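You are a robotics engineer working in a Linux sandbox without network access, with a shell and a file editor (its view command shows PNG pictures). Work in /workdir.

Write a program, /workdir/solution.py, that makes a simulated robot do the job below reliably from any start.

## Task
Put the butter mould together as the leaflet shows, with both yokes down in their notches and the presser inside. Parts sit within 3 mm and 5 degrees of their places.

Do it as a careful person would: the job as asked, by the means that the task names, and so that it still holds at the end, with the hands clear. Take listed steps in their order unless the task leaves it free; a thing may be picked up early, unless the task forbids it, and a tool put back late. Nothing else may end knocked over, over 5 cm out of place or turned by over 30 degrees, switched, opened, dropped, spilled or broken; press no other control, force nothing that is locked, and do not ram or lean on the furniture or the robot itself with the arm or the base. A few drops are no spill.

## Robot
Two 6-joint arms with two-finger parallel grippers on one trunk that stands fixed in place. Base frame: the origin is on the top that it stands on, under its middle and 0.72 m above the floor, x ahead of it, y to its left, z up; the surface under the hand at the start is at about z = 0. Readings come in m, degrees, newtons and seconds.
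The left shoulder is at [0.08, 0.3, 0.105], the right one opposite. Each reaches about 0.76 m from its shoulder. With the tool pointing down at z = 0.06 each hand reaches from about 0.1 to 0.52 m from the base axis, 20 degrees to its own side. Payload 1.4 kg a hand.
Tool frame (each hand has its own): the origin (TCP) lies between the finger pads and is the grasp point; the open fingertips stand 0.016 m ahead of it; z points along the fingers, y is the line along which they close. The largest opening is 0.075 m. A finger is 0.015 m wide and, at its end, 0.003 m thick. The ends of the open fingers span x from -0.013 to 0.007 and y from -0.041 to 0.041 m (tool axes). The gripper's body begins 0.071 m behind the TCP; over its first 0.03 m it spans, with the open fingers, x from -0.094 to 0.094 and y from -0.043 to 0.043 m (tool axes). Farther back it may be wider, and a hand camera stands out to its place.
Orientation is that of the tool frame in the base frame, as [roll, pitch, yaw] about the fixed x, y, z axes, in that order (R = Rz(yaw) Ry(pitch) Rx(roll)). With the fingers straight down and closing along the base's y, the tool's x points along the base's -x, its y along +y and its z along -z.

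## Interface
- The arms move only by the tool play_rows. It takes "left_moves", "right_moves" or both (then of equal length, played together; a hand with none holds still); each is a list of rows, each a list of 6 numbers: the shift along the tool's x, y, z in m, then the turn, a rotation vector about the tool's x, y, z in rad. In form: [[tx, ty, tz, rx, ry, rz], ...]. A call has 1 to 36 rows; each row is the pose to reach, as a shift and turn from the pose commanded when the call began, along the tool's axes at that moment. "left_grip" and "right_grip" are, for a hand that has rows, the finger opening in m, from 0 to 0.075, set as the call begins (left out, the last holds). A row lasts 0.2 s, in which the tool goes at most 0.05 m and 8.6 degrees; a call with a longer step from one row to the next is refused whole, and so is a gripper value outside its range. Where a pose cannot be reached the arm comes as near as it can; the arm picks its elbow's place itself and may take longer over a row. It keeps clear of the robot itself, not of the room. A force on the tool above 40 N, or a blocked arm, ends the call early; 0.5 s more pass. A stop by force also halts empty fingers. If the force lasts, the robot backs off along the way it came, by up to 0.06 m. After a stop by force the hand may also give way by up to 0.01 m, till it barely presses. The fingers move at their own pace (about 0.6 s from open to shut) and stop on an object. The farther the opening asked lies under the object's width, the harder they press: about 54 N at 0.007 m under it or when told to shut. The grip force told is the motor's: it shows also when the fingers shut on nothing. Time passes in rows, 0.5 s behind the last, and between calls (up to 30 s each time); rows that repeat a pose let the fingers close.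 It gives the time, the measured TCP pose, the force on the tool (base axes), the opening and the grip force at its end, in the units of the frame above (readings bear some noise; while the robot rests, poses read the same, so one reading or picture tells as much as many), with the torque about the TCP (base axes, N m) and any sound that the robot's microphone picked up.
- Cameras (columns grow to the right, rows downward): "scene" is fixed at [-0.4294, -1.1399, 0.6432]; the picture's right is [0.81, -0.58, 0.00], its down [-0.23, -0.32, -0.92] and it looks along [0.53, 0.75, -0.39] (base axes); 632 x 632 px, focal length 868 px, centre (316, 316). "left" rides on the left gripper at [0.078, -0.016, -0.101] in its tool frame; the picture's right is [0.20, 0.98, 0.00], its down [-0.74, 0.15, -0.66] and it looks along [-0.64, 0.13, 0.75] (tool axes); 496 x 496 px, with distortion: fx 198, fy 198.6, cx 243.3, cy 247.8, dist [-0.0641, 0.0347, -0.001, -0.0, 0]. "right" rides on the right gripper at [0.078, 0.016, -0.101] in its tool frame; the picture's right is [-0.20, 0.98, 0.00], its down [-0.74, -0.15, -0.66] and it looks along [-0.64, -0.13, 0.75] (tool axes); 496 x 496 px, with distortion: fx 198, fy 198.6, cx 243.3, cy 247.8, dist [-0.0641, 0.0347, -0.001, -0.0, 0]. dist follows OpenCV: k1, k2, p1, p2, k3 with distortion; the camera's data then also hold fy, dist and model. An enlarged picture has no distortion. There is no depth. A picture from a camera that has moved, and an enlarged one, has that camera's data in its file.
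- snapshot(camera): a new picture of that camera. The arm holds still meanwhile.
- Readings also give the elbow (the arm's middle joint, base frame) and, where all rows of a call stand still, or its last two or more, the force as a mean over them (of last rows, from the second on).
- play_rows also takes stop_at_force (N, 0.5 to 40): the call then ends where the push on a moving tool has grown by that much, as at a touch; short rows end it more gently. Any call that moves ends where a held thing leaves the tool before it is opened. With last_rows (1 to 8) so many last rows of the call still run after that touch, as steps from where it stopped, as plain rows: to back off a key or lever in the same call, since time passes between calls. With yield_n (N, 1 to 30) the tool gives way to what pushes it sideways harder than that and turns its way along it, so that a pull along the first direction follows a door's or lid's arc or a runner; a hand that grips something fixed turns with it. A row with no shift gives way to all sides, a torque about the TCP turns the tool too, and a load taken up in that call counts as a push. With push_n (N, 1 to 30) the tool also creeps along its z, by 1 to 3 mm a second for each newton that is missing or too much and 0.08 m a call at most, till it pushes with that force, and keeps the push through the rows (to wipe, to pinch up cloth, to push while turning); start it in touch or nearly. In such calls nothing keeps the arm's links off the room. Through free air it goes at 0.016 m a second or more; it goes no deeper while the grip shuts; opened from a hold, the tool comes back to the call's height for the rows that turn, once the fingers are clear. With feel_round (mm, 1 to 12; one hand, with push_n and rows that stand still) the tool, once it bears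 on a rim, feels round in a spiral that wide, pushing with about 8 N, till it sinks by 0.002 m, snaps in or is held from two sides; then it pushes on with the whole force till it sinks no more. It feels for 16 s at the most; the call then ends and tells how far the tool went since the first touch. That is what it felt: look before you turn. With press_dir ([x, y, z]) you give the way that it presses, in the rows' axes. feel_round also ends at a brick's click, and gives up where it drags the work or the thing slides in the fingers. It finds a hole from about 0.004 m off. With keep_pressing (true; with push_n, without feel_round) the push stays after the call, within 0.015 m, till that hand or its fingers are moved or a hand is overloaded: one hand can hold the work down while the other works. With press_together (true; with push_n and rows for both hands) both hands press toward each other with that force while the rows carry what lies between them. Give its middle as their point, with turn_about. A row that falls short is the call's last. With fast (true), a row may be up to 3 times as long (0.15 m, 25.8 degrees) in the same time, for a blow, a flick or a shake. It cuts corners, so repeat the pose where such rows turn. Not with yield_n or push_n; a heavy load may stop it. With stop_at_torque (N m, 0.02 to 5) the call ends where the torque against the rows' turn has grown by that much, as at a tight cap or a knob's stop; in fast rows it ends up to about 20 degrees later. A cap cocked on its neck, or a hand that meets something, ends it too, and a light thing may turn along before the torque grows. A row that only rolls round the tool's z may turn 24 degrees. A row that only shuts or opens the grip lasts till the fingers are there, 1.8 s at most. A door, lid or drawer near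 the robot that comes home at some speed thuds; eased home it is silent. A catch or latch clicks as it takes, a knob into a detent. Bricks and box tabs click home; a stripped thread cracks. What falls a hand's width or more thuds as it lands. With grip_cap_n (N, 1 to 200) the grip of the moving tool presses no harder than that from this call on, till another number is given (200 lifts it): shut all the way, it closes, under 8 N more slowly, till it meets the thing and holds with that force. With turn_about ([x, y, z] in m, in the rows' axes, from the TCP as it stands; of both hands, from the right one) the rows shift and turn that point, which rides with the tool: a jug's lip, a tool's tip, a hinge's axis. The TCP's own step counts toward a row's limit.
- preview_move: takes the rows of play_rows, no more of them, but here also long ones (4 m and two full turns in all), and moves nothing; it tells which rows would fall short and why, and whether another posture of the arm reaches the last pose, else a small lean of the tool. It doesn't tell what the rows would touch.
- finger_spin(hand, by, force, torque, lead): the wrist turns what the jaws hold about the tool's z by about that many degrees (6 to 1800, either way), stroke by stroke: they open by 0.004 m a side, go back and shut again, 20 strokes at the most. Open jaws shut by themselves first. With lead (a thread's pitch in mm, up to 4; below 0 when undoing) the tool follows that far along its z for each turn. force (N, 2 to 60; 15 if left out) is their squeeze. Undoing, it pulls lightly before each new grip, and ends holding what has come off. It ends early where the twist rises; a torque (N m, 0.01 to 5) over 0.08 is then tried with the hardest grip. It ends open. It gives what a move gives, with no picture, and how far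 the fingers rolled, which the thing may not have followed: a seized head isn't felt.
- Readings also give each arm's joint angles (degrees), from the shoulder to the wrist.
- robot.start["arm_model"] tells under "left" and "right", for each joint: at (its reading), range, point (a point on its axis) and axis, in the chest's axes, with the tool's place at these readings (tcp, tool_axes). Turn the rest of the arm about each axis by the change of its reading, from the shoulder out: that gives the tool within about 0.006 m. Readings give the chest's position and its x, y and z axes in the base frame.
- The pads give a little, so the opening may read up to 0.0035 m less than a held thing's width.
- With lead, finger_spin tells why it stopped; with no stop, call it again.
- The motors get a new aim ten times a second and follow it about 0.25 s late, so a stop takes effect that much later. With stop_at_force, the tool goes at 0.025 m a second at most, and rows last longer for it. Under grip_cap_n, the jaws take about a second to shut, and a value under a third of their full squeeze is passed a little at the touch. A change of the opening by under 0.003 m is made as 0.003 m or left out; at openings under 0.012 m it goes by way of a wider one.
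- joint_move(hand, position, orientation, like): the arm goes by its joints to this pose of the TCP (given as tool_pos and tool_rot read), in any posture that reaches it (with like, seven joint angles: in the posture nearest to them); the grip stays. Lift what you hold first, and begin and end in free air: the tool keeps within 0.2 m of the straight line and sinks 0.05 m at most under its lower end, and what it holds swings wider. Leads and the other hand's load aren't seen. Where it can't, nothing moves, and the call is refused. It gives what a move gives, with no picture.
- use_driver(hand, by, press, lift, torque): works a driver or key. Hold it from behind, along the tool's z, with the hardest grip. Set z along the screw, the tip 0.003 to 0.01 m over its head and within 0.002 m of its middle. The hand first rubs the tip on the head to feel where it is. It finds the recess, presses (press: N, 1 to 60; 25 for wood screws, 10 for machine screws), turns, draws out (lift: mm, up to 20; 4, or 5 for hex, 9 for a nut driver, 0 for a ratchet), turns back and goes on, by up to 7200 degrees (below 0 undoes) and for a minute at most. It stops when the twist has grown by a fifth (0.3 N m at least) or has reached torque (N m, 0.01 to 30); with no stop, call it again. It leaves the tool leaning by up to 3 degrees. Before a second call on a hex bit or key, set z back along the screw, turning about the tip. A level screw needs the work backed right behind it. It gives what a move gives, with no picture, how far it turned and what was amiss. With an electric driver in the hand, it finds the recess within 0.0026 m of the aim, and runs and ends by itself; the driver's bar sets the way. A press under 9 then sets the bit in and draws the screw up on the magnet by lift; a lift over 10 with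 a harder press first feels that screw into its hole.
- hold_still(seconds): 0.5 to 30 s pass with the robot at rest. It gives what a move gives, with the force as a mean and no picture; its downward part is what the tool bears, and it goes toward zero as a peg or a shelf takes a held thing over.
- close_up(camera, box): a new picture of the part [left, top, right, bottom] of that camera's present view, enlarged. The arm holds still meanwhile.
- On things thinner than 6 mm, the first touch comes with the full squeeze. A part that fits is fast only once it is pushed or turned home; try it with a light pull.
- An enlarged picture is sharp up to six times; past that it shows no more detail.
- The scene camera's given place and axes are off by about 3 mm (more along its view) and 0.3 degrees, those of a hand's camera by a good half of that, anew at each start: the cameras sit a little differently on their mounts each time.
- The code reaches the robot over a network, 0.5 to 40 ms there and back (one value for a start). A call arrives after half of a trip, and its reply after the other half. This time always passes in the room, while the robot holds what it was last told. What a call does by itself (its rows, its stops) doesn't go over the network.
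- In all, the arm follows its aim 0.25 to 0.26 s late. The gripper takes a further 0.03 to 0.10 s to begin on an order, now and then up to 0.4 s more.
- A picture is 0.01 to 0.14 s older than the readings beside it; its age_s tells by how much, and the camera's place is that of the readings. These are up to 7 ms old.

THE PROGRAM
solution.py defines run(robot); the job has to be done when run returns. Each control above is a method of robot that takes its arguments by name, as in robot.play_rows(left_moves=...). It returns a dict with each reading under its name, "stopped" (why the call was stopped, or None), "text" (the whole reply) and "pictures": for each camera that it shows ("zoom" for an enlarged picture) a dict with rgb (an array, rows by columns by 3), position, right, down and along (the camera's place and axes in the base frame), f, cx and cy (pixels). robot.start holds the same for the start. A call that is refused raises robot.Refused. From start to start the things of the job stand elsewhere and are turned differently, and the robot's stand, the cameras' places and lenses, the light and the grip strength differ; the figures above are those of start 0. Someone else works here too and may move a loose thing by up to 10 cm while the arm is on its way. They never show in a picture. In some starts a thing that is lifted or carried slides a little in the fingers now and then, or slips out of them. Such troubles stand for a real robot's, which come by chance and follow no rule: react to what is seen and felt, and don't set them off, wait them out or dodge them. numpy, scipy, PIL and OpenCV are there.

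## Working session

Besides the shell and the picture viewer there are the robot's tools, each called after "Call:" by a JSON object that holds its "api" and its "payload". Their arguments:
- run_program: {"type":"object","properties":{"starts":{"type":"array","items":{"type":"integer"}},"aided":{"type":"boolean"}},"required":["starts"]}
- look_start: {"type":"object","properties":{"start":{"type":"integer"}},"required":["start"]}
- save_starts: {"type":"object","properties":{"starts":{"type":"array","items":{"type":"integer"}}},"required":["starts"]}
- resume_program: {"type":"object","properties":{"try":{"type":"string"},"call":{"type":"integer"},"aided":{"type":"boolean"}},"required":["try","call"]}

Start 0 reads:
t: 0.0
left_tool_pos: [0.3975, 0.2946, 0.1169]
left_tool_rot: [-179.4, -0.3, -179.7]
left_wrist_force: [0.4, -0.2, 0.9]
left_moment: [-0.03, -0.01, 0.02]
left_grip_width: 0.075
left_grasp_force: 0.1
left_joint angles: [0.5, 24.8, 0.0, 76.2, 79.3, 89.4, 0.8]
left_elbow: [0.1909, 0.2989, 0.3451]
right_tool_pos: [0.3977, -0.295, 0.1248]
right_tool_rot: [179.4, -0.7, 179.7]
right_wrist_force: [-0.3, 0.1, -0.4]
right_moment: [-0.01, 0.02, -0.01]
right_grip_width: 0.075
right_grasp_force: 0.0
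right_joint angles: [0.5, 25.4, 0.0, 73.6, 81.6, 89.4, 0.8]
right_elbow: [0.1931, -0.299, 0.3442]
chest position: [-0.0, -0.0001, 0.1049]
chest axes: [[1.0, 0.0, 0.0], [0.0, 1.0, 0.0], [0.0, 0.0, 1.0]]
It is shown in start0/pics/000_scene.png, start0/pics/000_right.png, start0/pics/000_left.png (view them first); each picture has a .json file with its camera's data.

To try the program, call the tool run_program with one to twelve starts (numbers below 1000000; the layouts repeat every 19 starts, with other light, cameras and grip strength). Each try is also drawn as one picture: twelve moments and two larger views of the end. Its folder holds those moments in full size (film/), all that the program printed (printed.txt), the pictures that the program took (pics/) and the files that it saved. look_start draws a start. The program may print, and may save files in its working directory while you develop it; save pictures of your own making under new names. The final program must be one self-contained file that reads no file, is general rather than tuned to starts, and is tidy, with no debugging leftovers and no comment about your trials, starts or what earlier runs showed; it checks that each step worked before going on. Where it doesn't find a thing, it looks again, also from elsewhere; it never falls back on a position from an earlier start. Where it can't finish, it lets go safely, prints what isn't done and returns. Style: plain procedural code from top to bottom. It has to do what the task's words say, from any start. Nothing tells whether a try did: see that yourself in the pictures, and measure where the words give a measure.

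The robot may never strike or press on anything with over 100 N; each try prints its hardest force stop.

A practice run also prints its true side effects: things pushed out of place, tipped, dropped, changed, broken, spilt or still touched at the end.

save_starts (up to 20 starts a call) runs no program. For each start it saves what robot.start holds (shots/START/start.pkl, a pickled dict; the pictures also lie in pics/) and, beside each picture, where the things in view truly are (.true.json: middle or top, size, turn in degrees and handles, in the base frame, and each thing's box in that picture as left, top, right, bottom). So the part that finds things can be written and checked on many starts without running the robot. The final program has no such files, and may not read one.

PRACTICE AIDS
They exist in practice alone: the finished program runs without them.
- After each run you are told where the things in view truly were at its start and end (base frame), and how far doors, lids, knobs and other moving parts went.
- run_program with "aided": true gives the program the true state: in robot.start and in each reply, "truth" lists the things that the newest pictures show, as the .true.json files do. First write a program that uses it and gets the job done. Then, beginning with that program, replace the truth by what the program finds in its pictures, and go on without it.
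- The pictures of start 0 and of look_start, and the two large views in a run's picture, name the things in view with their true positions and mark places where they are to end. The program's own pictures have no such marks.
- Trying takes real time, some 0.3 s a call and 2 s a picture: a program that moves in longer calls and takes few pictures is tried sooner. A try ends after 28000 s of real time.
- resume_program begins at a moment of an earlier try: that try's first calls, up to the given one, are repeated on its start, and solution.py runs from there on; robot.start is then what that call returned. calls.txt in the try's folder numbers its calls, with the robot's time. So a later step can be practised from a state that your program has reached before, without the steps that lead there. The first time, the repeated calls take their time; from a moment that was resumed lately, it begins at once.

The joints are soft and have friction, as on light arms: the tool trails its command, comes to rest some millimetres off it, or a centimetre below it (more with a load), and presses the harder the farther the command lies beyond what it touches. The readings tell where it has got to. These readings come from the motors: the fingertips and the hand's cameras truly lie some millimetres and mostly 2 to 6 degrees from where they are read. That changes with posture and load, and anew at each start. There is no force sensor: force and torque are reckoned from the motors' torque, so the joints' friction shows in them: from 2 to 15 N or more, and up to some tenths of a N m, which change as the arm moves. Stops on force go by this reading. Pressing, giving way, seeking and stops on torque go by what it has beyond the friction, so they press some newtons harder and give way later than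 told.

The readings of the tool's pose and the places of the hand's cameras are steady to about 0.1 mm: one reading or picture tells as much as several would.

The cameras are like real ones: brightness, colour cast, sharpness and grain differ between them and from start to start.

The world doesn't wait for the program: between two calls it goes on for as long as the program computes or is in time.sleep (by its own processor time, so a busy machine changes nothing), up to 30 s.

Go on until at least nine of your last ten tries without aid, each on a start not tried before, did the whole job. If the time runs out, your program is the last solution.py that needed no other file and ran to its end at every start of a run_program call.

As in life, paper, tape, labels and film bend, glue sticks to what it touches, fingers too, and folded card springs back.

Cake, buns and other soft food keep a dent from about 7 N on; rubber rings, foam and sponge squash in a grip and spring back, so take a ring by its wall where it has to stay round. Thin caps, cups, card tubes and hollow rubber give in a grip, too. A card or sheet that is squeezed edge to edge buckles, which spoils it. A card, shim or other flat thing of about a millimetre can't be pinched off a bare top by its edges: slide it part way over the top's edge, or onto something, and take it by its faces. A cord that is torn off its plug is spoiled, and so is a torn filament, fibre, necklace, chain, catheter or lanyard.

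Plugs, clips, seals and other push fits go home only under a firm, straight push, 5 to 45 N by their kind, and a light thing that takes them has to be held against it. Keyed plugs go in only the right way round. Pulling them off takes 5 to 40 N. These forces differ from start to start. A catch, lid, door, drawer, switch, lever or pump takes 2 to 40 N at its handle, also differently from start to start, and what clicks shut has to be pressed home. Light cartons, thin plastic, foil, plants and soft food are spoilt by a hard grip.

```bash
cd /workdir; ls -laR . | head -50; for f in start0/pics/*.json; do echo $f; cat $f; echo; done
```

```text
.:
total 16
drwxr-xr-x  4 agent agent 4096 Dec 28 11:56 .
drwxr-xr-x 22 root  root  4096 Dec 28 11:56 ..
drwxr-xr-x  2 agent agent 4096 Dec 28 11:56 pics
drwxr-xr-x  3 agent agent 4096 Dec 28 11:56 start0

./pics:
total 8
drwxr-xr-x 2 agent agent 4096 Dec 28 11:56 .
drwxr-xr-x 4 agent agent 4096 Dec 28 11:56 ..

./start0:
total 12
drwxr-xr-x 3 agent agent 4096 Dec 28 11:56 .
drwxr-xr-x 4 agent agent 4096 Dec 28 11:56 ..
drwxr-xr-x 2 agent agent 4096 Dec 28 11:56 pics

./start0/pics:
total 1192
drwxr-xr-x 2 agent agent   4096 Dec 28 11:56 .
drwxr-xr-x 3 agent agent   4096 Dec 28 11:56 ..
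-rw-r--r-- 1 agent agent    274 Jan  1  1970 000_left.json
-rw-r--r-- 1 agent agent 266934 Jan  1  1970 000_left.png
-rw-r--r-- 1 agent agent    272 Jan  1  1970 000_right.json
-rw-r--r-- 1 agent agent 345289 Jan  1  1970 000_right.png
-rw-r--r-- 1 agent agent    200 Jan  1  1970 000_scene.json
-rw-r--r-- 1 agent agent 581219 Jan  1  1970 000_scene.png
start0/pics/000_left.json
{"position": [0.3216, 0.2801, 0.2184], "right": [-0.2076, 0.9782, -0.0092], "down": [0.7415, 0.1635, 0.6507], "along": [0.638, 0.1283, -0.7593], "f": 198.0, "cx": 243.3, "cy": 247.8, "fy": 198.6, "dist": [-0.0641, 0.0347, -0.001, -0.0, 0], "model": "radial", "age_s": 0.048}
start0/pics/000_right.json
{"position": [0.3216, -0.279, 0.2266], "right": [0.2089, 0.978, 0.0066], "down": [0.7454, -0.1636, 0.6463], "along": [0.6331, -0.13, -0.7631], "f": 198.0, "cx": 243.3, "cy": 247.8, "fy": 198.6, "dist": [-0.0641, 0.0347, -0.001, -0.0, 0], "model": "radial", "age_s": 0.021}
start0/pics/000_scene.json
{"position": [-0.4294, -1.1399, 0.6432], "right": [0.8138, -0.5812, 0.0], "down": [-0.2282, -0.3195, -0.9197], "along": [0.5345, 0.7484, -0.3926], "f": 868.2, "cx": 316.0, "cy": 316.0, "age_s": 0.112}
```

View /workdir/start0/pics/000_scene.png

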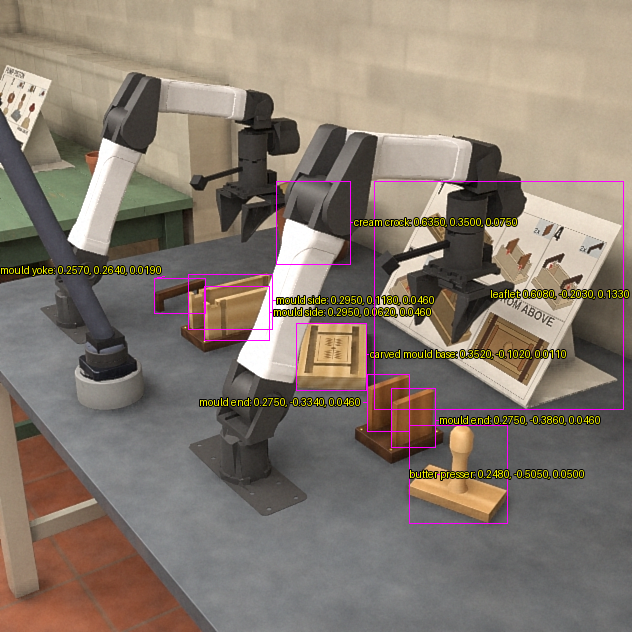

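View /workdir/start0/pics/000_right.png

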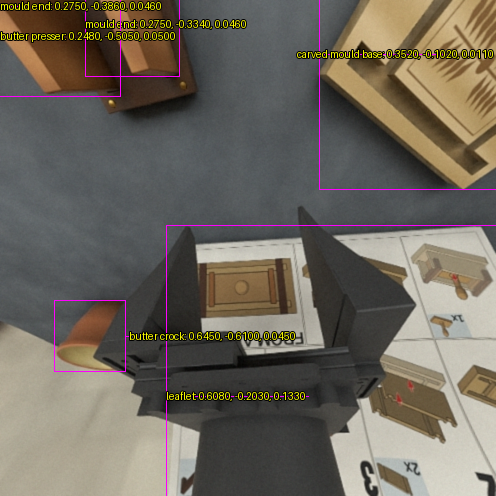

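View /workdir/start0/pics/000_left.png

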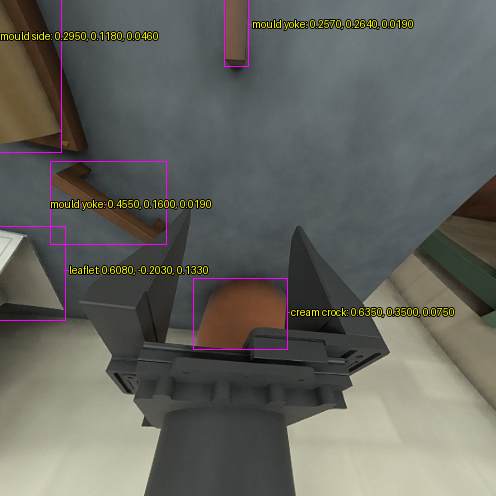

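Call:
{"api": "save_starts", "payload": {"starts": [0,1,2,3,4,5,6,7,8,9,10,11,12,13,14,15,16,17,18]}}

```text
shots/0: start.pkl, pics/000_scene.true.json, pics/000_right.true.json, pics/000_left.true.json
shots/1: start.pkl, pics/000_scene.true.json, pics/000_right.true.json, pics/000_left.true.json
shots/2: start.pkl, pics/000_scene.true.json, pics/000_right.true.json, pics/000_left.true.json
shots/3: start.pkl, pics/000_scene.true.json, pics/000_right.true.json, pics/000_left.true.json
shots/4: start.pkl, pics/000_scene.true.json, pics/000_right.true.json, pics/000_left.true.json
shots/5: start.pkl, pics/000_scene.true.json, pics/000_right.true.json, pics/000_left.true.json
shots/6: start.pkl, pics/000_scene.true.json, pics/000_right.true.json, pics/000_left.true.json
shots/7: start.pkl, pics/000_scene.true.json, pics/000_right.true.json, pics/000_left.true.json
shots/8: start.pkl, pics/000_scene.true.json, pics/000_right.true.json, pics/000_left.true.json
shots/9: start.pkl, pics/000_scene.true.json, pics/000_right.true.json, pics/000_left.true.json
shots/10: start.pkl, pics/000_scene.true.json, pics/000_right.true.json, pics/000_left.true.json
shots/11: start.pkl, pics/000_scene.true.json, pics/000_right.true.json, pics/000_left.true.json
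shots/12: start.pkl, pics/000_scene.true.json, pics/000_right.true.json, pics/000_left.true.json
shots/13: start.pkl, pics/000_scene.true.json, pics/000_right.true.json, pics/000_left.true.json
shots/14: start.pkl, pics/000_scene.true.json, pics/000_right.true.json, pics/000_left.true.json
shots/15: start.pkl, pics/000_scene.true.json, pics/000_right.true.json, pics/000_left.true.json
shots/16: start.pkl, pics/000_scene.true.json, pics/000_right.true.json, pics/000_left.true.json
shots/17: start.pkl, pics/000_scene.true.json, pics/000_right.true.json, pics/000_left.true.json
shots/18: start.pkl, pics/000_scene.true.json, pics/000_right.true.json, pics/000_left.true.json
```

```bash
cd /workdir; nproc; free -g; python3 -V; python3 -c "import cv2, scipy, numpy; print(cv2.__version__, scipy.__version__, numpy.__version__)"; pip list 2>/dev/null
```

```text
2
               total        used        free      shared  buff/cache   available
Mem:               3           0           3           0           0           3
Swap:              0           0           0
Python 3.13.15
4.12.0 1.16.1 2.3.5
```

```bash
cd /workdir; ls -R shots/0; for f in shots/0/pics/*.true.json; do echo $f; cat $f; echo; done; python3 -c "
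import pickle
d=pickle.load(open('shots/0/start.pkl','rb'))
for k,v in d.items():
    if k=='pictures':
        for c,p in v.items():
            print(c,{a:(b.shape if a=='rgb' else b) for a,b in p.items()})
    else: print(k,repr(v))
"
```

```text
shots/0:
pics
start.pkl

shots/0/pics:
000_left.json
000_left.png
000_left.true.json
000_right.json
000_right.png
000_right.true.json
000_scene.json
000_scene.png
000_scene.true.json
shots/0/pics/000_left.true.json
{"time_s": 0.0, "things": [{"name": "carved mould base", "centre": [0.352, -0.102, 0.011], "size": [0.204, 0.108, 0.022], "yaw": 51.0, "tilt": 0, "foot_top_z": [0.0, 0.022]}, {"name": "mould side", "centre": [0.295, 0.118, 0.046], "size": [0.184, 0.012, 0.075], "yaw": 0.0, "tilt": 0, "foot_top_z": [0.008, 0.083], "box": [-83, -80, 61, 152]}, {"name": "mould end", "centre": [0.275, -0.334, 0.046], "size": [0.01, 0.067, 0.075], "yaw": -90.0, "tilt": 0, "foot_top_z": [0.008, 0.083]}, {"name": "mould yoke", "centre": [0.455, 0.16, 0.019], "size": [0.014, 0.109, 0.038], "yaw": -36.0, "tilt": 0, "foot_top_z": [0.0, 0.038], "box": [50, 161, 166, 244]}, {"name": "mould side", "centre": [0.295, 0.062, 0.046], "size": [0.184, 0.012, 0.075], "yaw": 0.0, "tilt": 0, "foot_top_z": [0.008, 0.083]}, {"name": "mould end", "centre": [0.275, -0.386, 0.046], "size": [0.01, 0.067, 0.075], "yaw": -90.0, "tilt": 0, "foot_top_z": [0.008, 0.083]}, {"name": "mould yoke", "centre": [0.257, 0.264, 0.019], "size": [0.014, 0.109, 0.038], "yaw": 98.0, "tilt": 0, "foot_top_z": [0.0, 0.038], "box": [224, -20, 248, 66]}, {"name": "butter presser", "centre": [0.248, -0.505, 0.05], "size": [0.108, 0.058, 0.1], "yaw": 112.0, "tilt": 0, "foot_top_z": [0.0, 0.1]}, {"name": "leaflet", "centre": [0.608, -0.203, 0.133], "size": [0.42, 0.193, 0.265], "yaw":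 -96.0, "tilt": 0, "foot_top_z": [0.0, 0.265], "box": [-24, 226, 65, 320]}, {"name": "cream crock", "centre": [0.635, 0.35, 0.075], "size": [0.175, 0.167, 0.15], "yaw": -90.0, "tilt": 0, "foot_top_z": [0.0, 0.15], "box": [193, 278, 287, 349]}, {"name": "butter crock", "centre": [0.645, -0.61, 0.045], "size": [0.124, 0.118, 0.09], "yaw": -90.0, "tilt": 0, "foot_top_z": [0.0, 0.09]}]}
shots/0/pics/000_right.true.json
{"time_s": 0.0, "things": [{"name": "carved mould base", "centre": [0.352, -0.102, 0.011], "size": [0.204, 0.108, 0.022], "yaw": 51.0, "tilt": 0, "foot_top_z": [0.0, 0.022], "box": [319, -80, 569, 189]}, {"name": "mould side", "centre": [0.295, 0.118, 0.046], "size": [0.184, 0.012, 0.075], "yaw": 0.0, "tilt": 0, "foot_top_z": [0.008, 0.083]}, {"name": "mould end", "centre": [0.275, -0.334, 0.046], "size": [0.01, 0.067, 0.075], "yaw": -90.0, "tilt": 0, "foot_top_z": [0.008, 0.083], "box": [85, -33, 179, 76]}, {"name": "mould yoke", "centre": [0.455, 0.16, 0.019], "size": [0.014, 0.109, 0.038], "yaw": -36.0, "tilt": 0, "foot_top_z": [0.0, 0.038]}, {"name": "mould side", "centre": [0.295, 0.062, 0.046], "size": [0.184, 0.012, 0.075], "yaw": 0.0, "tilt": 0, "foot_top_z": [0.008, 0.083]}, {"name": "mould end", "centre": [0.275, -0.386, 0.046], "size": [0.01, 0.067, 0.075], "yaw": -90.0, "tilt": 0, "foot_top_z": [0.008, 0.083], "box": [-83, -80, 120, 96]}, {"name": "mould yoke", "centre": [0.257, 0.264, 0.019], "size": [0.014, 0.109, 0.038], "yaw": 98.0, "tilt": 0, "foot_top_z": [0.0, 0.038]}, {"name": "butter presser", "centre": [0.248, -0.505, 0.05], "size": [0.108, 0.058, 0.1], "yaw": 112.0, "tilt": 0, "foot_top_z": [0.0, 0.1], "box": [-75, -56, -18, 46]}, {"name": "leaflet", "centre": [0.608, -0.203, 0.133], "size": [0.42, 0.193, 0.265], "yaw": -96.0, "tilt": 0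, "foot_top_z": [0.0, 0.265], "box": [166, 225, 568, 573]}, {"name": "cream crock", "centre": [0.635, 0.35, 0.075], "size": [0.175, 0.167, 0.15], "yaw": -90.0, "tilt": 0, "foot_top_z": [0.0, 0.15]}, {"name": "butter crock", "centre": [0.645, -0.61, 0.045], "size": [0.124, 0.118, 0.09], "yaw": -90.0, "tilt": 0, "foot_top_z": [0.0, 0.09], "box": [54, 300, 125, 371]}]}
shots/0/pics/000_scene.true.json
{"time_s": 0.0, "things": [{"name": "carved mould base", "centre": [0.352, -0.102, 0.011], "size": [0.204, 0.108, 0.022], "yaw": 51.0, "tilt": 0, "foot_top_z": [0.0, 0.022], "box": [296, 323, 366, 390]}, {"name": "mould side", "centre": [0.295, 0.118, 0.046], "size": [0.184, 0.012, 0.075], "yaw": 0.0, "tilt": 0, "foot_top_z": [0.008, 0.083], "box": [188, 274, 272, 329]}, {"name": "mould end", "centre": [0.275, -0.334, 0.046], "size": [0.01, 0.067, 0.075], "yaw": -90.0, "tilt": 0, "foot_top_z": [0.008, 0.083], "box": [367, 374, 409, 431]}, {"name": "mould yoke", "centre": [0.455, 0.16, 0.019], "size": [0.014, 0.109, 0.038], "yaw": -36.0, "tilt": 0, "foot_top_z": [0.0, 0.038]}, {"name": "mould side", "centre": [0.295, 0.062, 0.046], "size": [0.184, 0.012, 0.075], "yaw": 0.0, "tilt": 0, "foot_top_z": [0.008, 0.083], "box": [204, 286, 269, 340]}, {"name": "mould end", "centre": [0.275, -0.386, 0.046], "size": [0.01, 0.067, 0.075], "yaw": -90.0, "tilt": 0, "foot_top_z": [0.008, 0.083], "box": [391, 388, 435, 447]}, {"name": "mould yoke", "centre": [0.257, 0.264, 0.019], "size": [0.014, 0.109, 0.038], "yaw": 98.0, "tilt": 0, "foot_top_z": [0.0, 0.038], "box": [154, 278, 205, 313]}, {"name": "butter presser", "centre": [0.248, -0.505, 0.05], "size": [0.108, 0.058, 0.1], "yaw": 112.0, "tilt": 0, "foot_top_z": [0.0, 0.1], "box": [409, 425, 507, 523]}, {"name": "leaflet", "centre": [0.608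, -0.203, 0.133], "size": [0.42, 0.193, 0.265], "yaw": -96.0, "tilt": 0, "foot_top_z": [0.0, 0.265], "box": [374, 181, 623, 409]}, {"name": "cream crock", "centre": [0.635, 0.35, 0.075], "size": [0.175, 0.167, 0.15], "yaw": -90.0, "tilt": 0, "foot_top_z": [0.0, 0.15], "box": [276, 181, 350, 264]}, {"name": "butter crock", "centre": [0.645, -0.61, 0.045], "size": [0.124, 0.118, 0.09], "yaw": -90.0, "tilt": 0, "foot_top_z": [0.0, 0.09]}]}
stopped None
text 't: 0.0\nleft_tool_pos: [0.3975, 0.2946, 0.1169]\nleft_tool_rot: [-179.4, -0.3, -179.7]\nleft_wrist_force: [0.4, -0.2, 0.9]\nleft_moment: [-0.03, -0.01, 0.02]\nleft_grip_width: 0.075\nleft_grasp_force: 0.1\nleft_joint angles: [0.5, 24.8, 0.0, 76.2, 79.3, 89.4, 0.8]\nleft_elbow: [0.1909, 0.2989, 0.3451]\nright_tool_pos: [0.3977, -0.295, 0.1248]\nright_tool_rot: [179.4, -0.7, 179.7]\nright_wrist_force: [-0.3, 0.1, -0.4]\nright_moment: [-0.01, 0.02, -0.01]\nright_grip_width: 0.075\nright_grasp_force: 0.0\nright_joint angles: [0.5, 25.4, 0.0, 73.6, 81.6, 89.4, 0.8]\nright_elbow: [0.1931, -0.299, 0.3442]\nchest position: [-0.0, -0.0001, 0.1049]\nchest axes: [[1.0, 0.0, 0.0], [0.0, 1.0, 0.0], [0.0, 0.0, 1.0]]'
t 0.0
left_tool_pos [0.3975, 0.2946, 0.1169]
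left_tool_rot [-179.4, -0.3, -179.7]
left_wrist_force [0.4, -0.2, 0.9]
left_moment [-0.03, -0.01, 0.02]
left_grip_width 0.075
left_grasp_force 0.1
left_joint angles [0.5, 24.8, 0.0, 76.2, 79.3, 89.4, 0.8]
left_elbow [0.1909, 0.2989, 0.3451]
right_tool_pos [0.3977, -0.295, 0.1248]
right_tool_rot [179.4, -0.7, 179.7]
right_wrist_force [-0.3, 0.1, -0.4]
right_moment [-0.01, 0.02, -0.01]
right_grip_width 0.075
right_grasp_force 0.0
right_joint angles [0.5, 25.4, 0.0, 73.6, 81.6, 89.4, 0.8]
right_elbow [0.1931, -0.299, 0.3442]
chest position [-0.0, -0.0001, 0.1049]
chest axes [[1.0, 0.0, 0.0], [0.0, 1.0, 0.0], [0.0, 0.0, 1.0]]
scene {'position': array([-0.4294, -1.1399,  0.6432]), 'right': array([ 0.8138, -0.5812,  0.    ]), 'down': array([-0.2282, -0.3195, -0.9197]), 'along': array([ 0.5345,  0.7484, -0.3926]), 'f': 868.2, 'cx': 316.0, 'cy': 316.0, 'age_s': 0.112, 'rgb': (632, 632, 3)}
right {'position': array([ 0.3216, -0.279 ,  0.2266]), 'right': array([0.2089, 0.978 , 0.0066]), 'down': array([ 0.7454, -0.1636,  0.6463]), 'along': array([ 0.6331, -0.13  , -0.7631]), 'f': 198.0, 'cx': 243.3, 'cy': 247.8, 'fy': 198.6, 'dist': array([-0.0641,  0.0347, -0.001 , -0.    ,  0.    ]), 'model': 'radial', 'age_s': 0.021, 'rgb': (496, 496, 3)}
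left {'position': array([0.3216, 0.2801, 0.2184]), 'right': array([-0.2076,  0.9782, -0.0092]), 'down': array([0.7415, 0.1635, 0.6507]), 'along': array([ 0.638 ,  0.1283, -0.7593]), 'f': 198.0, 'cx': 243.3, 'cy': 247.8, 'fy': 198.6, 'dist': array([-0.0641,  0.0347, -0.001 , -0.    ,  0.    ]), 'model': 'radial', 'age_s': 0.048, 'rgb': (496, 496, 3)}
arm_model {'left': {'at': [0.52, 24.82, 0.0, 76.17, 79.3, 89.4, 0.81], 'range': [[-148.0, 173.0], [-88.0, 118.0], [0.0, 0.0], [2.0, 175.0], [-88.0, 88.0], [2.0, 178.0], [-118.0, 118.0]], 'point': [[0.06, 0.3, -0.0409], [0.08, 0.2998, 0.0], [0.08, 0.2998, 0.0], [0.1908, 0.2988, 0.2396], [0.4428, 0.2965, 0.2518], [0.4819, 0.2961, 0.1776], [0.4422, 0.2961, 0.1425]], 'axis': [[0.0, 0.0, -1.0], [0.0092, 1.0, 0.0], [0.0, 0.0, 0.0], [0.0092, 1.0, 0.0], [0.0092, 1.0, 0.0], [0.9999, -0.0092, -0.005], [0.0051, 0.0104, 0.9999]], 'slides': [False, False, False, False, False, False, False], 'tcp': [0.3975, 0.2945, 0.0118], 'tool_axes': [[-1.0, -0.0051, 0.0052], [-0.0051, 0.9999, -0.0104], [-0.0051, -0.0104, -0.9999]]}, 'right': {'at': [0.47, 25.38, 0.0, 73.63, 81.64, 89.43, 0.8], 'range': [[-148.0, 173.0], [-88.0, 118.0], [0.0, 0.0], [2.0, 175.0], [-88.0, 88.0], [2.0, 178.0], [-118.0, 118.0]], 'point': [[0.06, -0.3, -0.0409], [0.08, -0.2998, 0.0], [0.08, -0.2998, 0.0], [0.1932, -0.2989, 0.2386], [0.4445, -0.2968, 0.2594], [0.4832, -0.2966, 0.185], [0.4433, -0.2965, 0.1501]], 'axis': [[0.0, 0.0, 1.0], [-0.0081, 1.0, 0.0], [0.0, 0.0, 0.0], [-0.0081, 1.0, 0.0], [-0.0081, 1.0, 0.0], [-0.9999, -0.0081, 0.0115], [-0.0116, 0.0098, -0.9999]], 'slides': [False, False, False, False, False, False, False], 'tcp': [0.3977, -0.295, 0.0197], 'tool_axes': [[-0.9999, 0.0058, 0.0117], [0.0059, 0.9999, 0.0097], [-0.0116, 0.0098, -0.9999]]}}
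```

```bash
cd /workdir; mkdir -p dev; cat > dev/mont.py <<'E'
import pickle,numpy as np,cv2
for g,rng in enumerate([range(0,6),range(6,12),range(12,18)]):
    ims=[]
    for s in rng:
        d=pickle.load(open(f'shots/{s}/start.pkl','rb'))
        im=d['pictures']['scene']['rgb'][:,:,::-1].copy()
        cv2.putText(im,str(s),(10,30),0,1,(0,0,255),2)
        ims.append(cv2.resize(im,(632,632)))
    cv2.imwrite(f'dev/m{g}.png',np.vstack([np.hstack(ims[:3]),np.hstack(ims[3:])]))
E
python3 dev/mont.py
```

```text
(no output)
```

View /workdir/dev/m0.png

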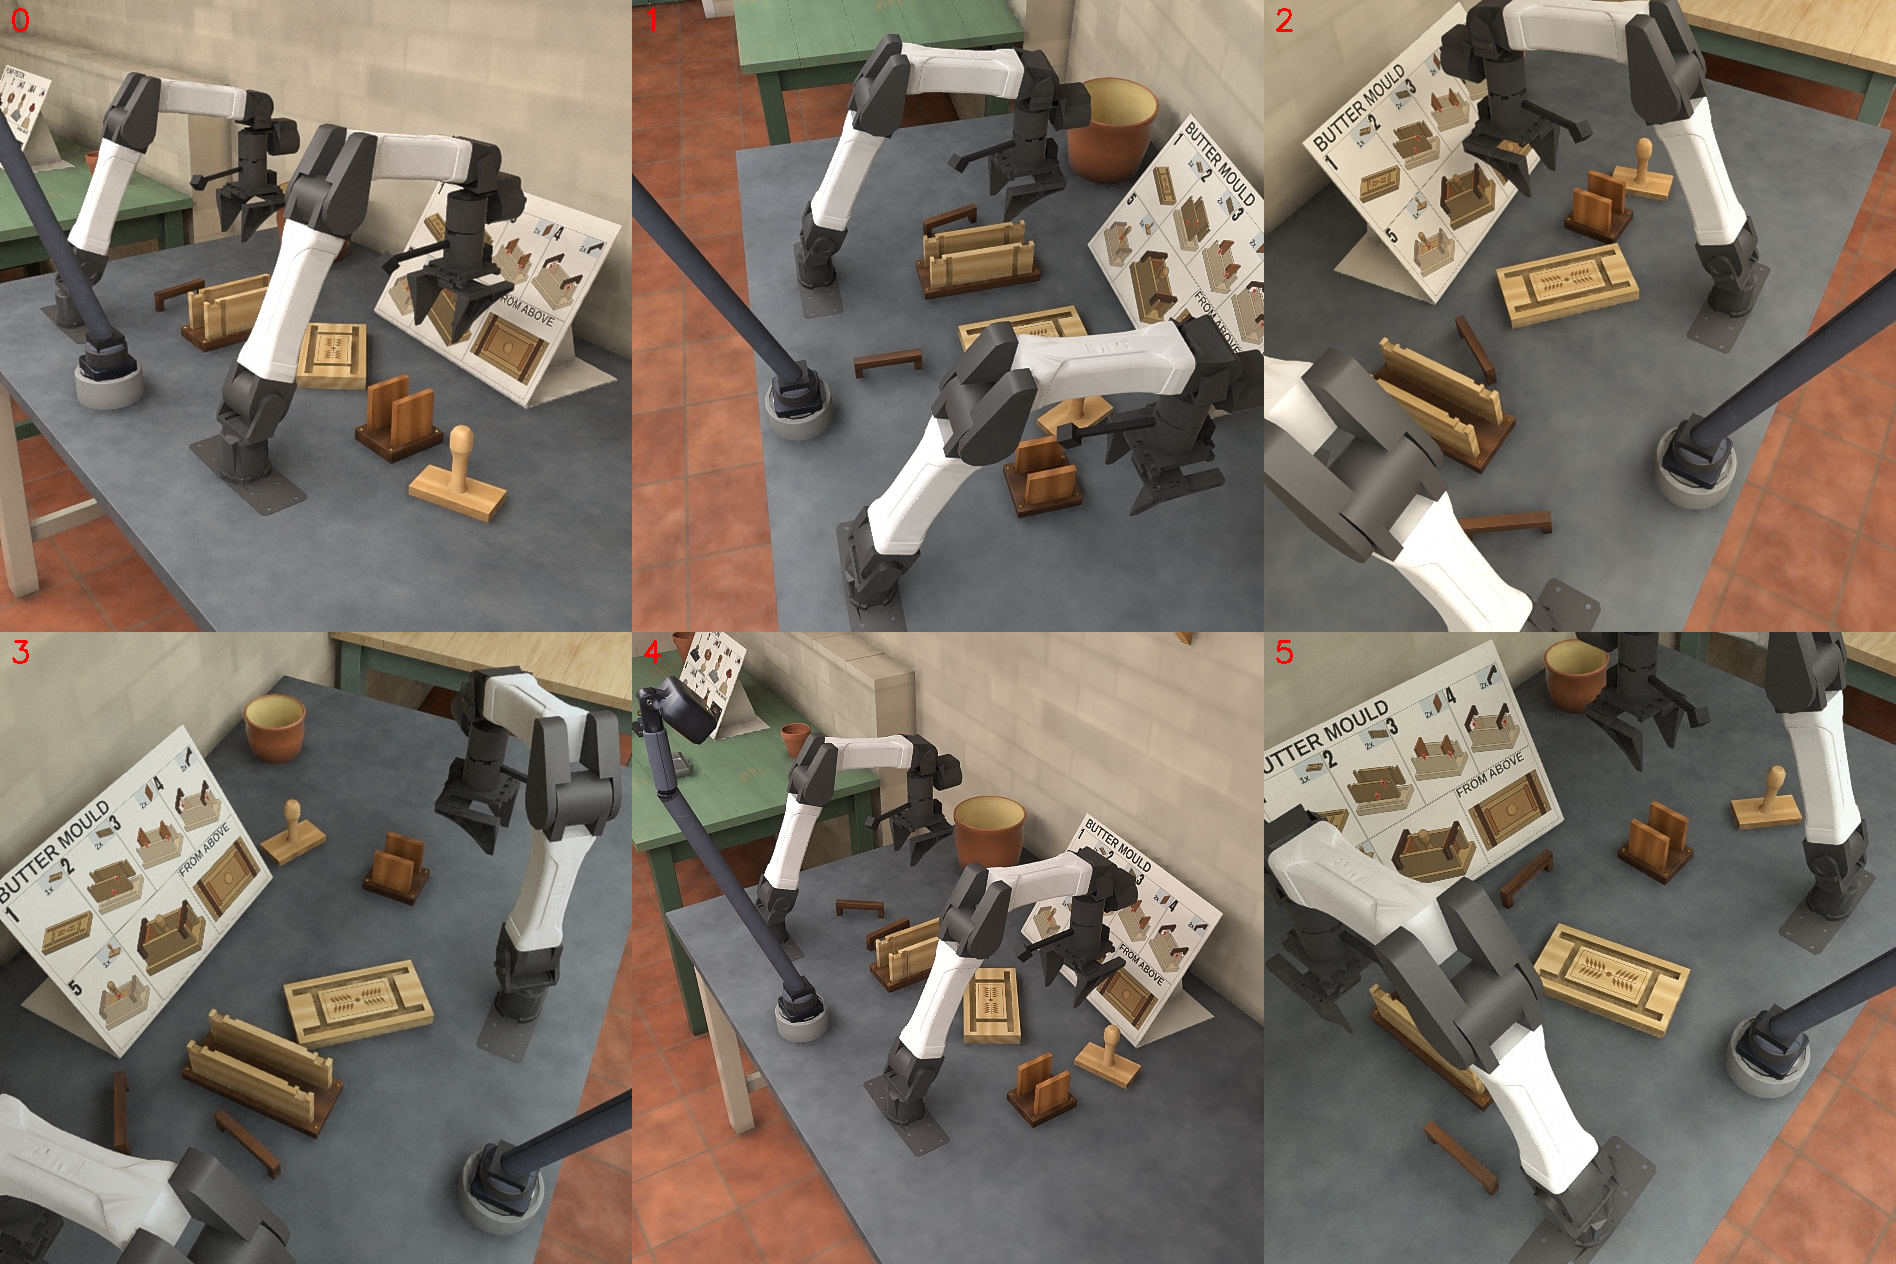

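```bash
cd /workdir; python3 - <<'E'
import json,pickle
for s in range(19):
    t=json.load(open(f'shots/{s}/pics/000_scene.true.json'))['things']
    d=pickle.load(open(f'shots/{s}/start.pkl','rb'))
    print('==',s,d['left_tool_pos'],d['right_tool_pos'],d['pictures']['scene']['position'],d['pictures']['scene']['f'], d['chest position'])
    for x in t:
        if 'crock' in x['name'] : continue
        print('  ',x['name'][-7:],x['centre'],x['size'],x['yaw'],'' if 'box' in x else 'hid')
E
```

```text
== 0 [0.3975, 0.2946, 0.1169] [0.3977, -0.295, 0.1248] [-0.4294 -1.1399  0.6432] 868.2 [-0.0, -0.0001, 0.1049]
   ld base [0.352, -0.102, 0.011] [0.204, 0.108, 0.022] 51.0 
   ld side [0.295, 0.118, 0.046] [0.184, 0.012, 0.075] 0.0 
   uld end [0.275, -0.334, 0.046] [0.01, 0.067, 0.075] -90.0 
   ld yoke [0.455, 0.16, 0.019] [0.014, 0.109, 0.038] -36.0 hid
   ld side [0.295, 0.062, 0.046] [0.184, 0.012, 0.075] 0.0 
   uld end [0.275, -0.386, 0.046] [0.01, 0.067, 0.075] -90.0 
   ld yoke [0.257, 0.264, 0.019] [0.014, 0.109, 0.038] 98.0 
   presser [0.248, -0.505, 0.05] [0.108, 0.058, 0.1] 112.0 
   leaflet [0.608, -0.203, 0.133] [0.42, 0.193, 0.265] -96.0 
== 1 [0.398, 0.2939, 0.117] [0.3975, -0.2946, 0.1245] [ 0.058  -0.7744  1.0321] 809.5 [0.0002, 0.0002, 0.1051]
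   ld base [0.379, 0.052, 0.011] [0.204, 0.108, 0.022] -180.0 
   ld side [0.345, 0.268, 0.046] [0.184, 0.012, 0.075] 0.0 
   uld end [0.325, -0.184, 0.046] [0.01, 0.067, 0.075] -90.0 
   ld yoke [0.325, 0.373, 0.019] [0.014, 0.109, 0.038] -76.0 
   ld side [0.345, 0.212, 0.046] [0.184, 0.012, 0.075] 0.0 
   uld end [0.325, -0.236, 0.046] [0.01, 0.067, 0.075] -90.0 
   ld yoke [0.148, 0.054, 0.019] [0.014, 0.109, 0.038] 87.0 
   presser [0.412, -0.105, 0.05] [0.108, 0.058, 0.1] 25.0 
   leaflet [0.669, 0.058, 0.133] [0.42, 0.193, 0.265] -88.0 
== 2 [0.3975, 0.2943, 0.1184] [0.3976, -0.2948, 0.125] [-0.065   0.4141  0.8052] 670.2 [-0.0, 0.0, 0.1051]
   ld base [0.299, -0.201, 0.011] [0.204, 0.108, 0.022] -135.0 
   ld side [0.345, 0.118, 0.046] [0.184, 0.012, 0.075] 0.0 
   uld end [0.325, -0.334, 0.046] [0.01, 0.067, 0.075] -90.0 
   ld yoke [0.168, 0.181, 0.019] [0.014, 0.109, 0.038] 124.0 
   ld side [0.345, 0.062, 0.046] [0.184, 0.012, 0.075] 0.0 
   uld end [0.325, -0.386, 0.046] [0.01, 0.067, 0.075] -90.0 
   ld yoke [0.349, -0.02, 0.019] [0.014, 0.109, 0.038] -122.0 
   presser [0.303, -0.484, 0.05] [0.108, 0.058, 0.1] -167.0 
   leaflet [0.58, -0.271, 0.133] [0.42, 0.193, 0.265] -84.0 
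== 3 [0.3982, 0.2942, 0.1178] [0.1815, -0.5292, 0.1248] [0.0489 0.4215 0.9269] 739.4 [-0.0001, 0.0, 0.105]
   ld base [0.278, -0.187, 0.011] [0.204, 0.108, 0.022] -140.0 
   ld side [0.345, 0.018, 0.046] [0.184, 0.012, 0.075] 0.0 
   uld end [0.325, -0.434, 0.046] [0.01, 0.067, 0.075] -90.0 
   ld yoke [0.314, 0.086, 0.019] [0.014, 0.109, 0.038] -107.0 
   ld side [0.345, -0.038, 0.046] [0.184, 0.012, 0.075] 0.0 
   uld end [0.325, -0.486, 0.046] [0.01, 0.067, 0.075] -90.0 
   ld yoke [0.486, 0.122, 0.019] [0.014, 0.109, 0.038] -144.0 
   presser [0.53, -0.467, 0.05] [0.108, 0.058, 0.1] 65.0 
== 4 [0.3965, 0.2946, 0.1177] [0.3979, -0.294, 0.1252] [-0.4203 -1.2254  1.1526] 868.2 [-0.0001, 0.0, 0.1051]
   ld base [0.34, -0.151, 0.011] [0.204, 0.108, 0.022] -122.0 
   ld side [0.295, 0.068, 0.046] [0.184, 0.012, 0.075] 0.0 
   uld end [0.275, -0.384, 0.046] [0.01, 0.067, 0.075] -90.0 
   ld yoke [0.274, 0.156, 0.019] [0.014, 0.109, 0.038] 98.0 
   ld side [0.295, 0.012, 0.046] [0.184, 0.012, 0.075] 0.0 
   uld end [0.275, -0.436, 0.046] [0.01, 0.067, 0.075] -90.0 
   ld yoke [0.265, 0.275, 0.019] [0.014, 0.109, 0.038] 53.0 
   presser [0.431, -0.403, 0.05] [0.108, 0.058, 0.1] 112.0 
   leaflet [0.62, -0.19, 0.133] [0.42, 0.193, 0.265] -94.0 
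== 5 [0.3966, 0.294, 0.1174] [0.3977, -0.2954, 0.1249] [-0.0743  0.4695  0.8409] 693.9 [0.0002, -0.0, 0.1052]
   ld base [0.236, 0.029, 0.011] [0.204, 0.108, 0.022] 15.0 
   ld side [0.345, 0.268, 0.046] [0.184, 0.012, 0.075] 0.0 
   uld end [0.325, -0.184, 0.046] [0.01, 0.067, 0.075] -90.0 
   ld yoke [0.213, 0.345, 0.019] [0.014, 0.109, 0.038] 89.0 
   ld side [0.345, 0.212, 0.046] [0.184, 0.012, 0.075] 0.0 hid
   uld end [0.325, -0.236, 0.046] [0.01, 0.067, 0.075] -90.0 
   ld yoke [0.444, -0.033, 0.019] [0.014, 0.109, 0.038] -179.0 
   presser [0.237, -0.408, 0.05] [0.108, 0.058, 0.1] 47.0 
   leaflet [0.615, 0.016, 0.133] [0.42, 0.193, 0.265] -97.0 
== 6 [0.3963, 0.2941, 0.1069] [0.3983, -0.2944, 0.125] [-0.0503 -0.824   1.2306] 868.2 [-0.0, 0.0001, 0.1049]
   ld base [0.396, -0.184, 0.011] [0.204, 0.108, 0.022] -129.0 
   ld side [0.345, 0.068, 0.046] [0.184, 0.012, 0.075] 0.0 
   uld end [0.325, -0.384, 0.046] [0.01, 0.067, 0.075] -90.0 
   ld yoke [0.47, 0.238, 0.019] [0.014, 0.109, 0.038] 111.0 
   ld side [0.345, 0.012, 0.046] [0.184, 0.012, 0.075] 0.0 
   uld end [0.325, -0.436, 0.046] [0.01, 0.067, 0.075] -90.0 
   ld yoke [0.346, 0.124, 0.019] [0.014, 0.109, 0.038] 95.0 
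   presser [0.349, -0.586, 0.05] [0.108, 0.058, 0.1] 72.0 
   leaflet [0.648, -0.266, 0.133] [0.42, 0.193, 0.265] -85.0 
== 7 [0.3976, 0.294, 0.1172] [0.1585, -0.5381, 0.125] [-0.5156  0.9379  1.2211] 868.2 [0.0002, 0.0, 0.105]
   ld base [0.25, -0.216, 0.011] [0.204, 0.108, 0.022] 164.0 
   ld side [0.295, 0.018, 0.046] [0.184, 0.012, 0.075] 0.0 
   uld end [0.275, -0.434, 0.046] [0.01, 0.067, 0.075] -90.0 
   ld yoke [0.346, 0.202, 0.019] [0.014, 0.109, 0.038] -80.0 
   ld side [0.295, -0.038, 0.046] [0.184, 0.012, 0.075] 0.0 
   uld end [0.275, -0.486, 0.046] [0.01, 0.067, 0.075] -90.0 
   ld yoke [0.392, -0.097, 0.019] [0.014, 0.109, 0.038] 74.0 
   presser [0.329, -0.575, 0.05] [0.108, 0.058, 0.1] -160.0 
   leaflet [0.571, -0.348, 0.133] [0.42, 0.193, 0.265] -88.0 
== 8 [0.3983, 0.2937, 0.1171] [0.3972, -0.2939, 0.1251] [0.0409 0.6024 1.155 ] 868.2 [-0.0001, -0.0, 0.105]
   ld base [0.319, -0.154, 0.011] [0.204, 0.108, 0.022] 117.0 
   ld side [0.345, 0.118, 0.046] [0.184, 0.012, 0.075] 0.0 
   uld end [0.325, -0.334, 0.046] [0.01, 0.067, 0.075] -90.0 
   ld yoke [0.148, 0.163, 0.019] [0.014, 0.109, 0.038] -57.0 
   ld side [0.345, 0.062, 0.046] [0.184, 0.012, 0.075] 0.0 
   uld end [0.325, -0.386, 0.046] [0.01, 0.067, 0.075] -90.0 
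   ld yoke [0.443, 0.243, 0.019] [0.014, 0.109, 0.038] -61.0 
   presser [0.326, -0.543, 0.05] [0.108, 0.058, 0.1] 92.0 
   leaflet [0.658, -0.111, 0.133] [0.42, 0.193, 0.265] -100.0 
== 9 [0.3974, 0.2944, 0.1174] [0.3978, -0.2949, 0.1251] [ 0.0748 -0.4819  0.8628] 631.5 [0.0001, 0.0001, 0.1049]
   ld base [0.231, -0.067, 0.011] [0.204, 0.108, 0.022] -161.0 
   ld side [0.345, 0.168, 0.046] [0.184, 0.012, 0.075] 0.0 
   uld end [0.325, -0.284, 0.046] [0.01, 0.067, 0.075] -90.0 
   ld yoke [0.337, 0.252, 0.019] [0.014, 0.109, 0.038] -76.0 
   ld side [0.345, 0.112, 0.046] [0.184, 0.012, 0.075] 0.0 
   uld end [0.325, -0.336, 0.046] [0.01, 0.067, 0.075] -90.0 
   ld yoke [0.309, 0.331, 0.019] [0.014, 0.109, 0.038] 131.0 
   presser [0.437, -0.157, 0.05] [0.108, 0.058, 0.1] 92.0 hid
   leaflet [0.637, 0.01, 0.133] [0.42, 0.193, 0.265] -77.0 
== 10 [0.3976, 0.2947, 0.1173] [0.3985, -0.2949, 0.1244] [-0.4422 -0.8408  1.1085] 868.2 [0.0, -0.0001, 0.1052]
   ld base [0.35, -0.279, 0.011] [0.204, 0.108, 0.022] -55.0 
   ld side [0.295, 0.018, 0.046] [0.184, 0.012, 0.075] 0.0 
   uld end [0.275, -0.434, 0.046] [0.01, 0.067, 0.075] -90.0 
   ld yoke [0.392, 0.077, 0.019] [0.014, 0.109, 0.038] -76.0 
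   ld side [0.295, -0.038, 0.046] [0.184, 0.012, 0.075] 0.0 
   uld end [0.275, -0.486, 0.046] [0.01, 0.067, 0.075] -90.0 
   ld yoke [0.227, 0.156, 0.019] [0.014, 0.109, 0.038] -179.0 
   presser [0.349, -0.623, 0.05] [0.108, 0.058, 0.1] 8.0 
   leaflet [0.576, -0.373, 0.133] [0.42, 0.193, 0.265] -90.0 
== 11 [0.3972, 0.2938, 0.1172] [0.3978, -0.2948, 0.1246] [0.1401 0.0352 1.0922] 668.1 [0.0001, -0.0001, 0.1052]
   ld base [0.429, -0.135, 0.011] [0.204, 0.108, 0.022] 175.0 
   ld side [0.345, 0.168, 0.046] [0.184, 0.012, 0.075] 0.0 
   uld end [0.325, -0.284, 0.046] [0.01, 0.067, 0.075] -90.0 
   ld yoke [0.359, 0.266, 0.019] [0.014, 0.109, 0.038] 176.0 
   ld side [0.345, 0.112, 0.046] [0.184, 0.012, 0.075] 0.0 
   uld end [0.325, -0.336, 0.046] [0.01, 0.067, 0.075] -90.0 
   ld yoke [0.21, -0.036, 0.019] [0.014, 0.109, 0.038] 84.0 
   presser [0.243, -0.546, 0.05] [0.108, 0.058, 0.1] -10.0 
   leaflet [0.678, -0.115, 0.133] [0.42, 0.193, 0.265] -93.0 
== 12 [0.3969, 0.2941, 0.1169] [0.3973, -0.294, 0.1246] [-0.1093  0.6461  1.2667] 868.2 [-0.0, -0.0001, 0.1051]
   ld base [0.386, -0.007, 0.011] [0.204, 0.108, 0.022] -29.0 
   ld side [0.345, 0.268, 0.046] [0.184, 0.012, 0.075] 0.0 
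   uld end [0.325, -0.184, 0.046] [0.01, 0.067, 0.075] -90.0 
   ld yoke [0.138, 0.438, 0.019] [0.014, 0.109, 0.038] 82.0 
   ld side [0.345, 0.212, 0.046] [0.184, 0.012, 0.075] 0.0 
   uld end [0.325, -0.236, 0.046] [0.01, 0.067, 0.075] -90.0 
   ld yoke [0.326, 0.374, 0.019] [0.014, 0.109, 0.038] -25.0 
   presser [0.303, -0.376, 0.05] [0.108, 0.058, 0.1] 55.0 
   leaflet [0.675, 0.05, 0.133] [0.42, 0.193, 0.265] -95.0 
== 13 [0.3967, 0.2944, 0.1173] [0.3979, -0.2943, 0.1252] [-0.7846  0.9053  1.0976] 868.2 [-0.0001, 0.0, 0.1049]
   ld base [0.317, 0.002, 0.011] [0.204, 0.108, 0.022] 126.0 
   ld side [0.345, 0.268, 0.046] [0.184, 0.012, 0.075] 0.0 
   uld end [0.325, -0.184, 0.046] [0.01, 0.067, 0.075] -90.0 
   ld yoke [0.408, 0.413, 0.019] [0.014, 0.109, 0.038] 63.0 
   ld side [0.345, 0.212, 0.046] [0.184, 0.012, 0.075] 0.0 
   uld end [0.325, -0.236, 0.046] [0.01, 0.067, 0.075] -90.0 
   ld yoke [0.247, 0.159, 0.019] [0.014, 0.109, 0.038] 77.0 
   presser [0.389, -0.37, 0.05] [0.108, 0.058, 0.1] -35.0 
   leaflet [0.652, -0.102, 0.133] [0.42, 0.193, 0.265] -79.0 
== 14 [0.3976, 0.2941, 0.1167] [0.3973, -0.2941, 0.1248] [-0.1918 -0.6877  0.8891] 545.8 [-0.0, -0.0001, 0.1051]
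   ld base [0.27, -0.248, 0.011] [0.204, 0.108, 0.022] -62.0 
   ld side [0.295, 0.018, 0.046] [0.184, 0.012, 0.075] 0.0 
   uld end [0.275, -0.434, 0.046] [0.01, 0.067, 0.075] -90.0 
   ld yoke [0.464, -0.013, 0.019] [0.014, 0.109, 0.038] 41.0 
   ld side [0.295, -0.038, 0.046] [0.184, 0.012, 0.075] 0.0 
   uld end [0.275, -0.486, 0.046] [0.01, 0.067, 0.075] -90.0 
   ld yoke [0.24, 0.162, 0.019] [0.014, 0.109, 0.038] -2.0 
   presser [0.286, -0.626, 0.05] [0.108, 0.058, 0.1] 40.0 
   leaflet [0.576, -0.383, 0.133] [0.42, 0.193, 0.265] -90.0 
== 15 [0.3976, 0.2937, 0.1173] [0.3983, -0.2948, 0.1245] [-0.5443 -0.7268  1.0579] 726.5 [0.0001, 0.0001, 0.105]
   ld base [0.28, -0.092, 0.011] [0.204, 0.108, 0.022] 18.0 
   ld side [0.295, 0.118, 0.046] [0.184, 0.012, 0.075] 0.0 
   uld end [0.275, -0.334, 0.046] [0.01, 0.067, 0.075] -90.0 
   ld yoke [0.358, 0.193, 0.019] [0.014, 0.109, 0.038] -100.0 
   ld side [0.295, 0.062, 0.046] [0.184, 0.012, 0.075] 0.0 
   uld end [0.275, -0.386, 0.046] [0.01, 0.067, 0.075] -90.0 
   ld yoke [0.164, 0.209, 0.019] [0.014, 0.109, 0.038] 3.0 
   presser [0.192, -0.525, 0.05] [0.108, 0.058, 0.1] -127.0 
   leaflet [0.589, -0.188, 0.133] [0.42, 0.193, 0.265] -97.0 
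== 16 [0.3979, 0.294, 0.119] [0.3977, -0.2939, 0.1261] [-0.3905  0.365   0.6946] 597.6 [0.0001, 0.0, 0.1049]
   ld base [0.254, -0.126, 0.011] [0.204, 0.108, 0.022] 70.0 
   ld side [0.345, 0.168, 0.046] [0.184, 0.012, 0.075] 0.0 
   uld end [0.325, -0.284, 0.046] [0.01, 0.067, 0.075] -90.0 
   ld yoke [0.287, 0.232, 0.019] [0.014, 0.109, 0.038] 41.0 
   ld side [0.345, 0.112, 0.046] [0.184, 0.012, 0.075] 0.0 
   uld end [0.325, -0.336, 0.046] [0.01, 0.067, 0.075] -90.0 
   ld yoke [0.438, 0.356, 0.019] [0.014, 0.109, 0.038] -101.0 
   leaflet [0.559, -0.221, 0.133] [0.42, 0.193, 0.265] -72.0 
== 17 [0.3976, 0.294, 0.1237] [0.3977, -0.2939, 0.1268] [-0.4703  0.6747  0.892 ] 866.4 [-0.0001, -0.0, 0.1049]
   ld base [0.388, -0.18, 0.011] [0.204, 0.108, 0.022] -90.0 
   ld side [0.345, 0.068, 0.046] [0.184, 0.012, 0.075] 0.0 
   uld end [0.325, -0.384, 0.046] [0.01, 0.067, 0.075] -90.0 
   ld yoke [0.141, 0.16, 0.019] [0.014, 0.109, 0.038] 30.0 
   ld side [0.345, 0.012, 0.046] [0.184, 0.012, 0.075] 0.0 
   uld end [0.325, -0.436, 0.046] [0.01, 0.067, 0.075] -90.0 
   ld yoke [0.393, 0.306, 0.019] [0.014, 0.109, 0.038] -176.0 
   presser [0.296, -0.609, 0.05] [0.108, 0.058, 0.1] -2.0 
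   leaflet [0.623, -0.203, 0.133] [0.42, 0.193, 0.265] -86.0 
== 18 [0.3973, 0.2946, 0.1245] [0.3972, -0.2941, 0.1251] [-0.267   0.4891  0.6521] 631.7 [0.0001, -0.0, 0.105]
   ld base [0.24, -0.111, 0.011] [0.204, 0.108, 0.022] 148.0 
   ld side [0.345, 0.168, 0.046] [0.184, 0.012, 0.075] 0.0 
   uld end [0.325, -0.284, 0.046] [0.01, 0.067, 0.075] -90.0 
   ld yoke [0.438, -0.097, 0.019] [0.014, 0.109, 0.038] -175.0 
   ld side [0.345, 0.112, 0.046] [0.184, 0.012, 0.075] 0.0 
   uld end [0.325, -0.336, 0.046] [0.01, 0.067, 0.075] -90.0 
   ld yoke [0.277, 0.319, 0.019] [0.014, 0.109, 0.038] -28.0 
   presser [0.197, -0.433, 0.05] [0.108, 0.058, 0.1] 39.0 
   leaflet [0.625, -0.122, 0.133] [0.42, 0.193, 0.265] -75.0 
```

```bash
cd /workdir; cat > solution.py <<'E'
import numpy as np, cv2
def run(robot):
    tr = robot.start.get("truth")
    print(type(tr), tr if not isinstance(tr,(list,dict)) else str(tr)[:1500])
    boxes = {"leaf":[0,90,280,430],"l1":[0,230,130,360],"l2":[70,180,190,300],"l3":[120,130,240,250],"l4":[90,270,220,400],"l5":[160,190,280,310],"base":[275,300,445,440],"side":[175,360,345,520],"end":[345,185,450,290],"pr":[240,150,345,255],"yoke":[190,460,295,565]}
    for k,b in boxes.items():
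        r = robot.close_up(camera="scene", box=b)
        p = r["pictures"]["zoom"]
        print(k, {a:(v.shape if a=="rgb" else v) for a,v in p.items()}, r.get("t"))
        cv2.imwrite(f"z_{k}.png", p["rgb"][:,:,::-1])
    print(r.keys()); print(r["text"])
E
```

```text
(no output)
```

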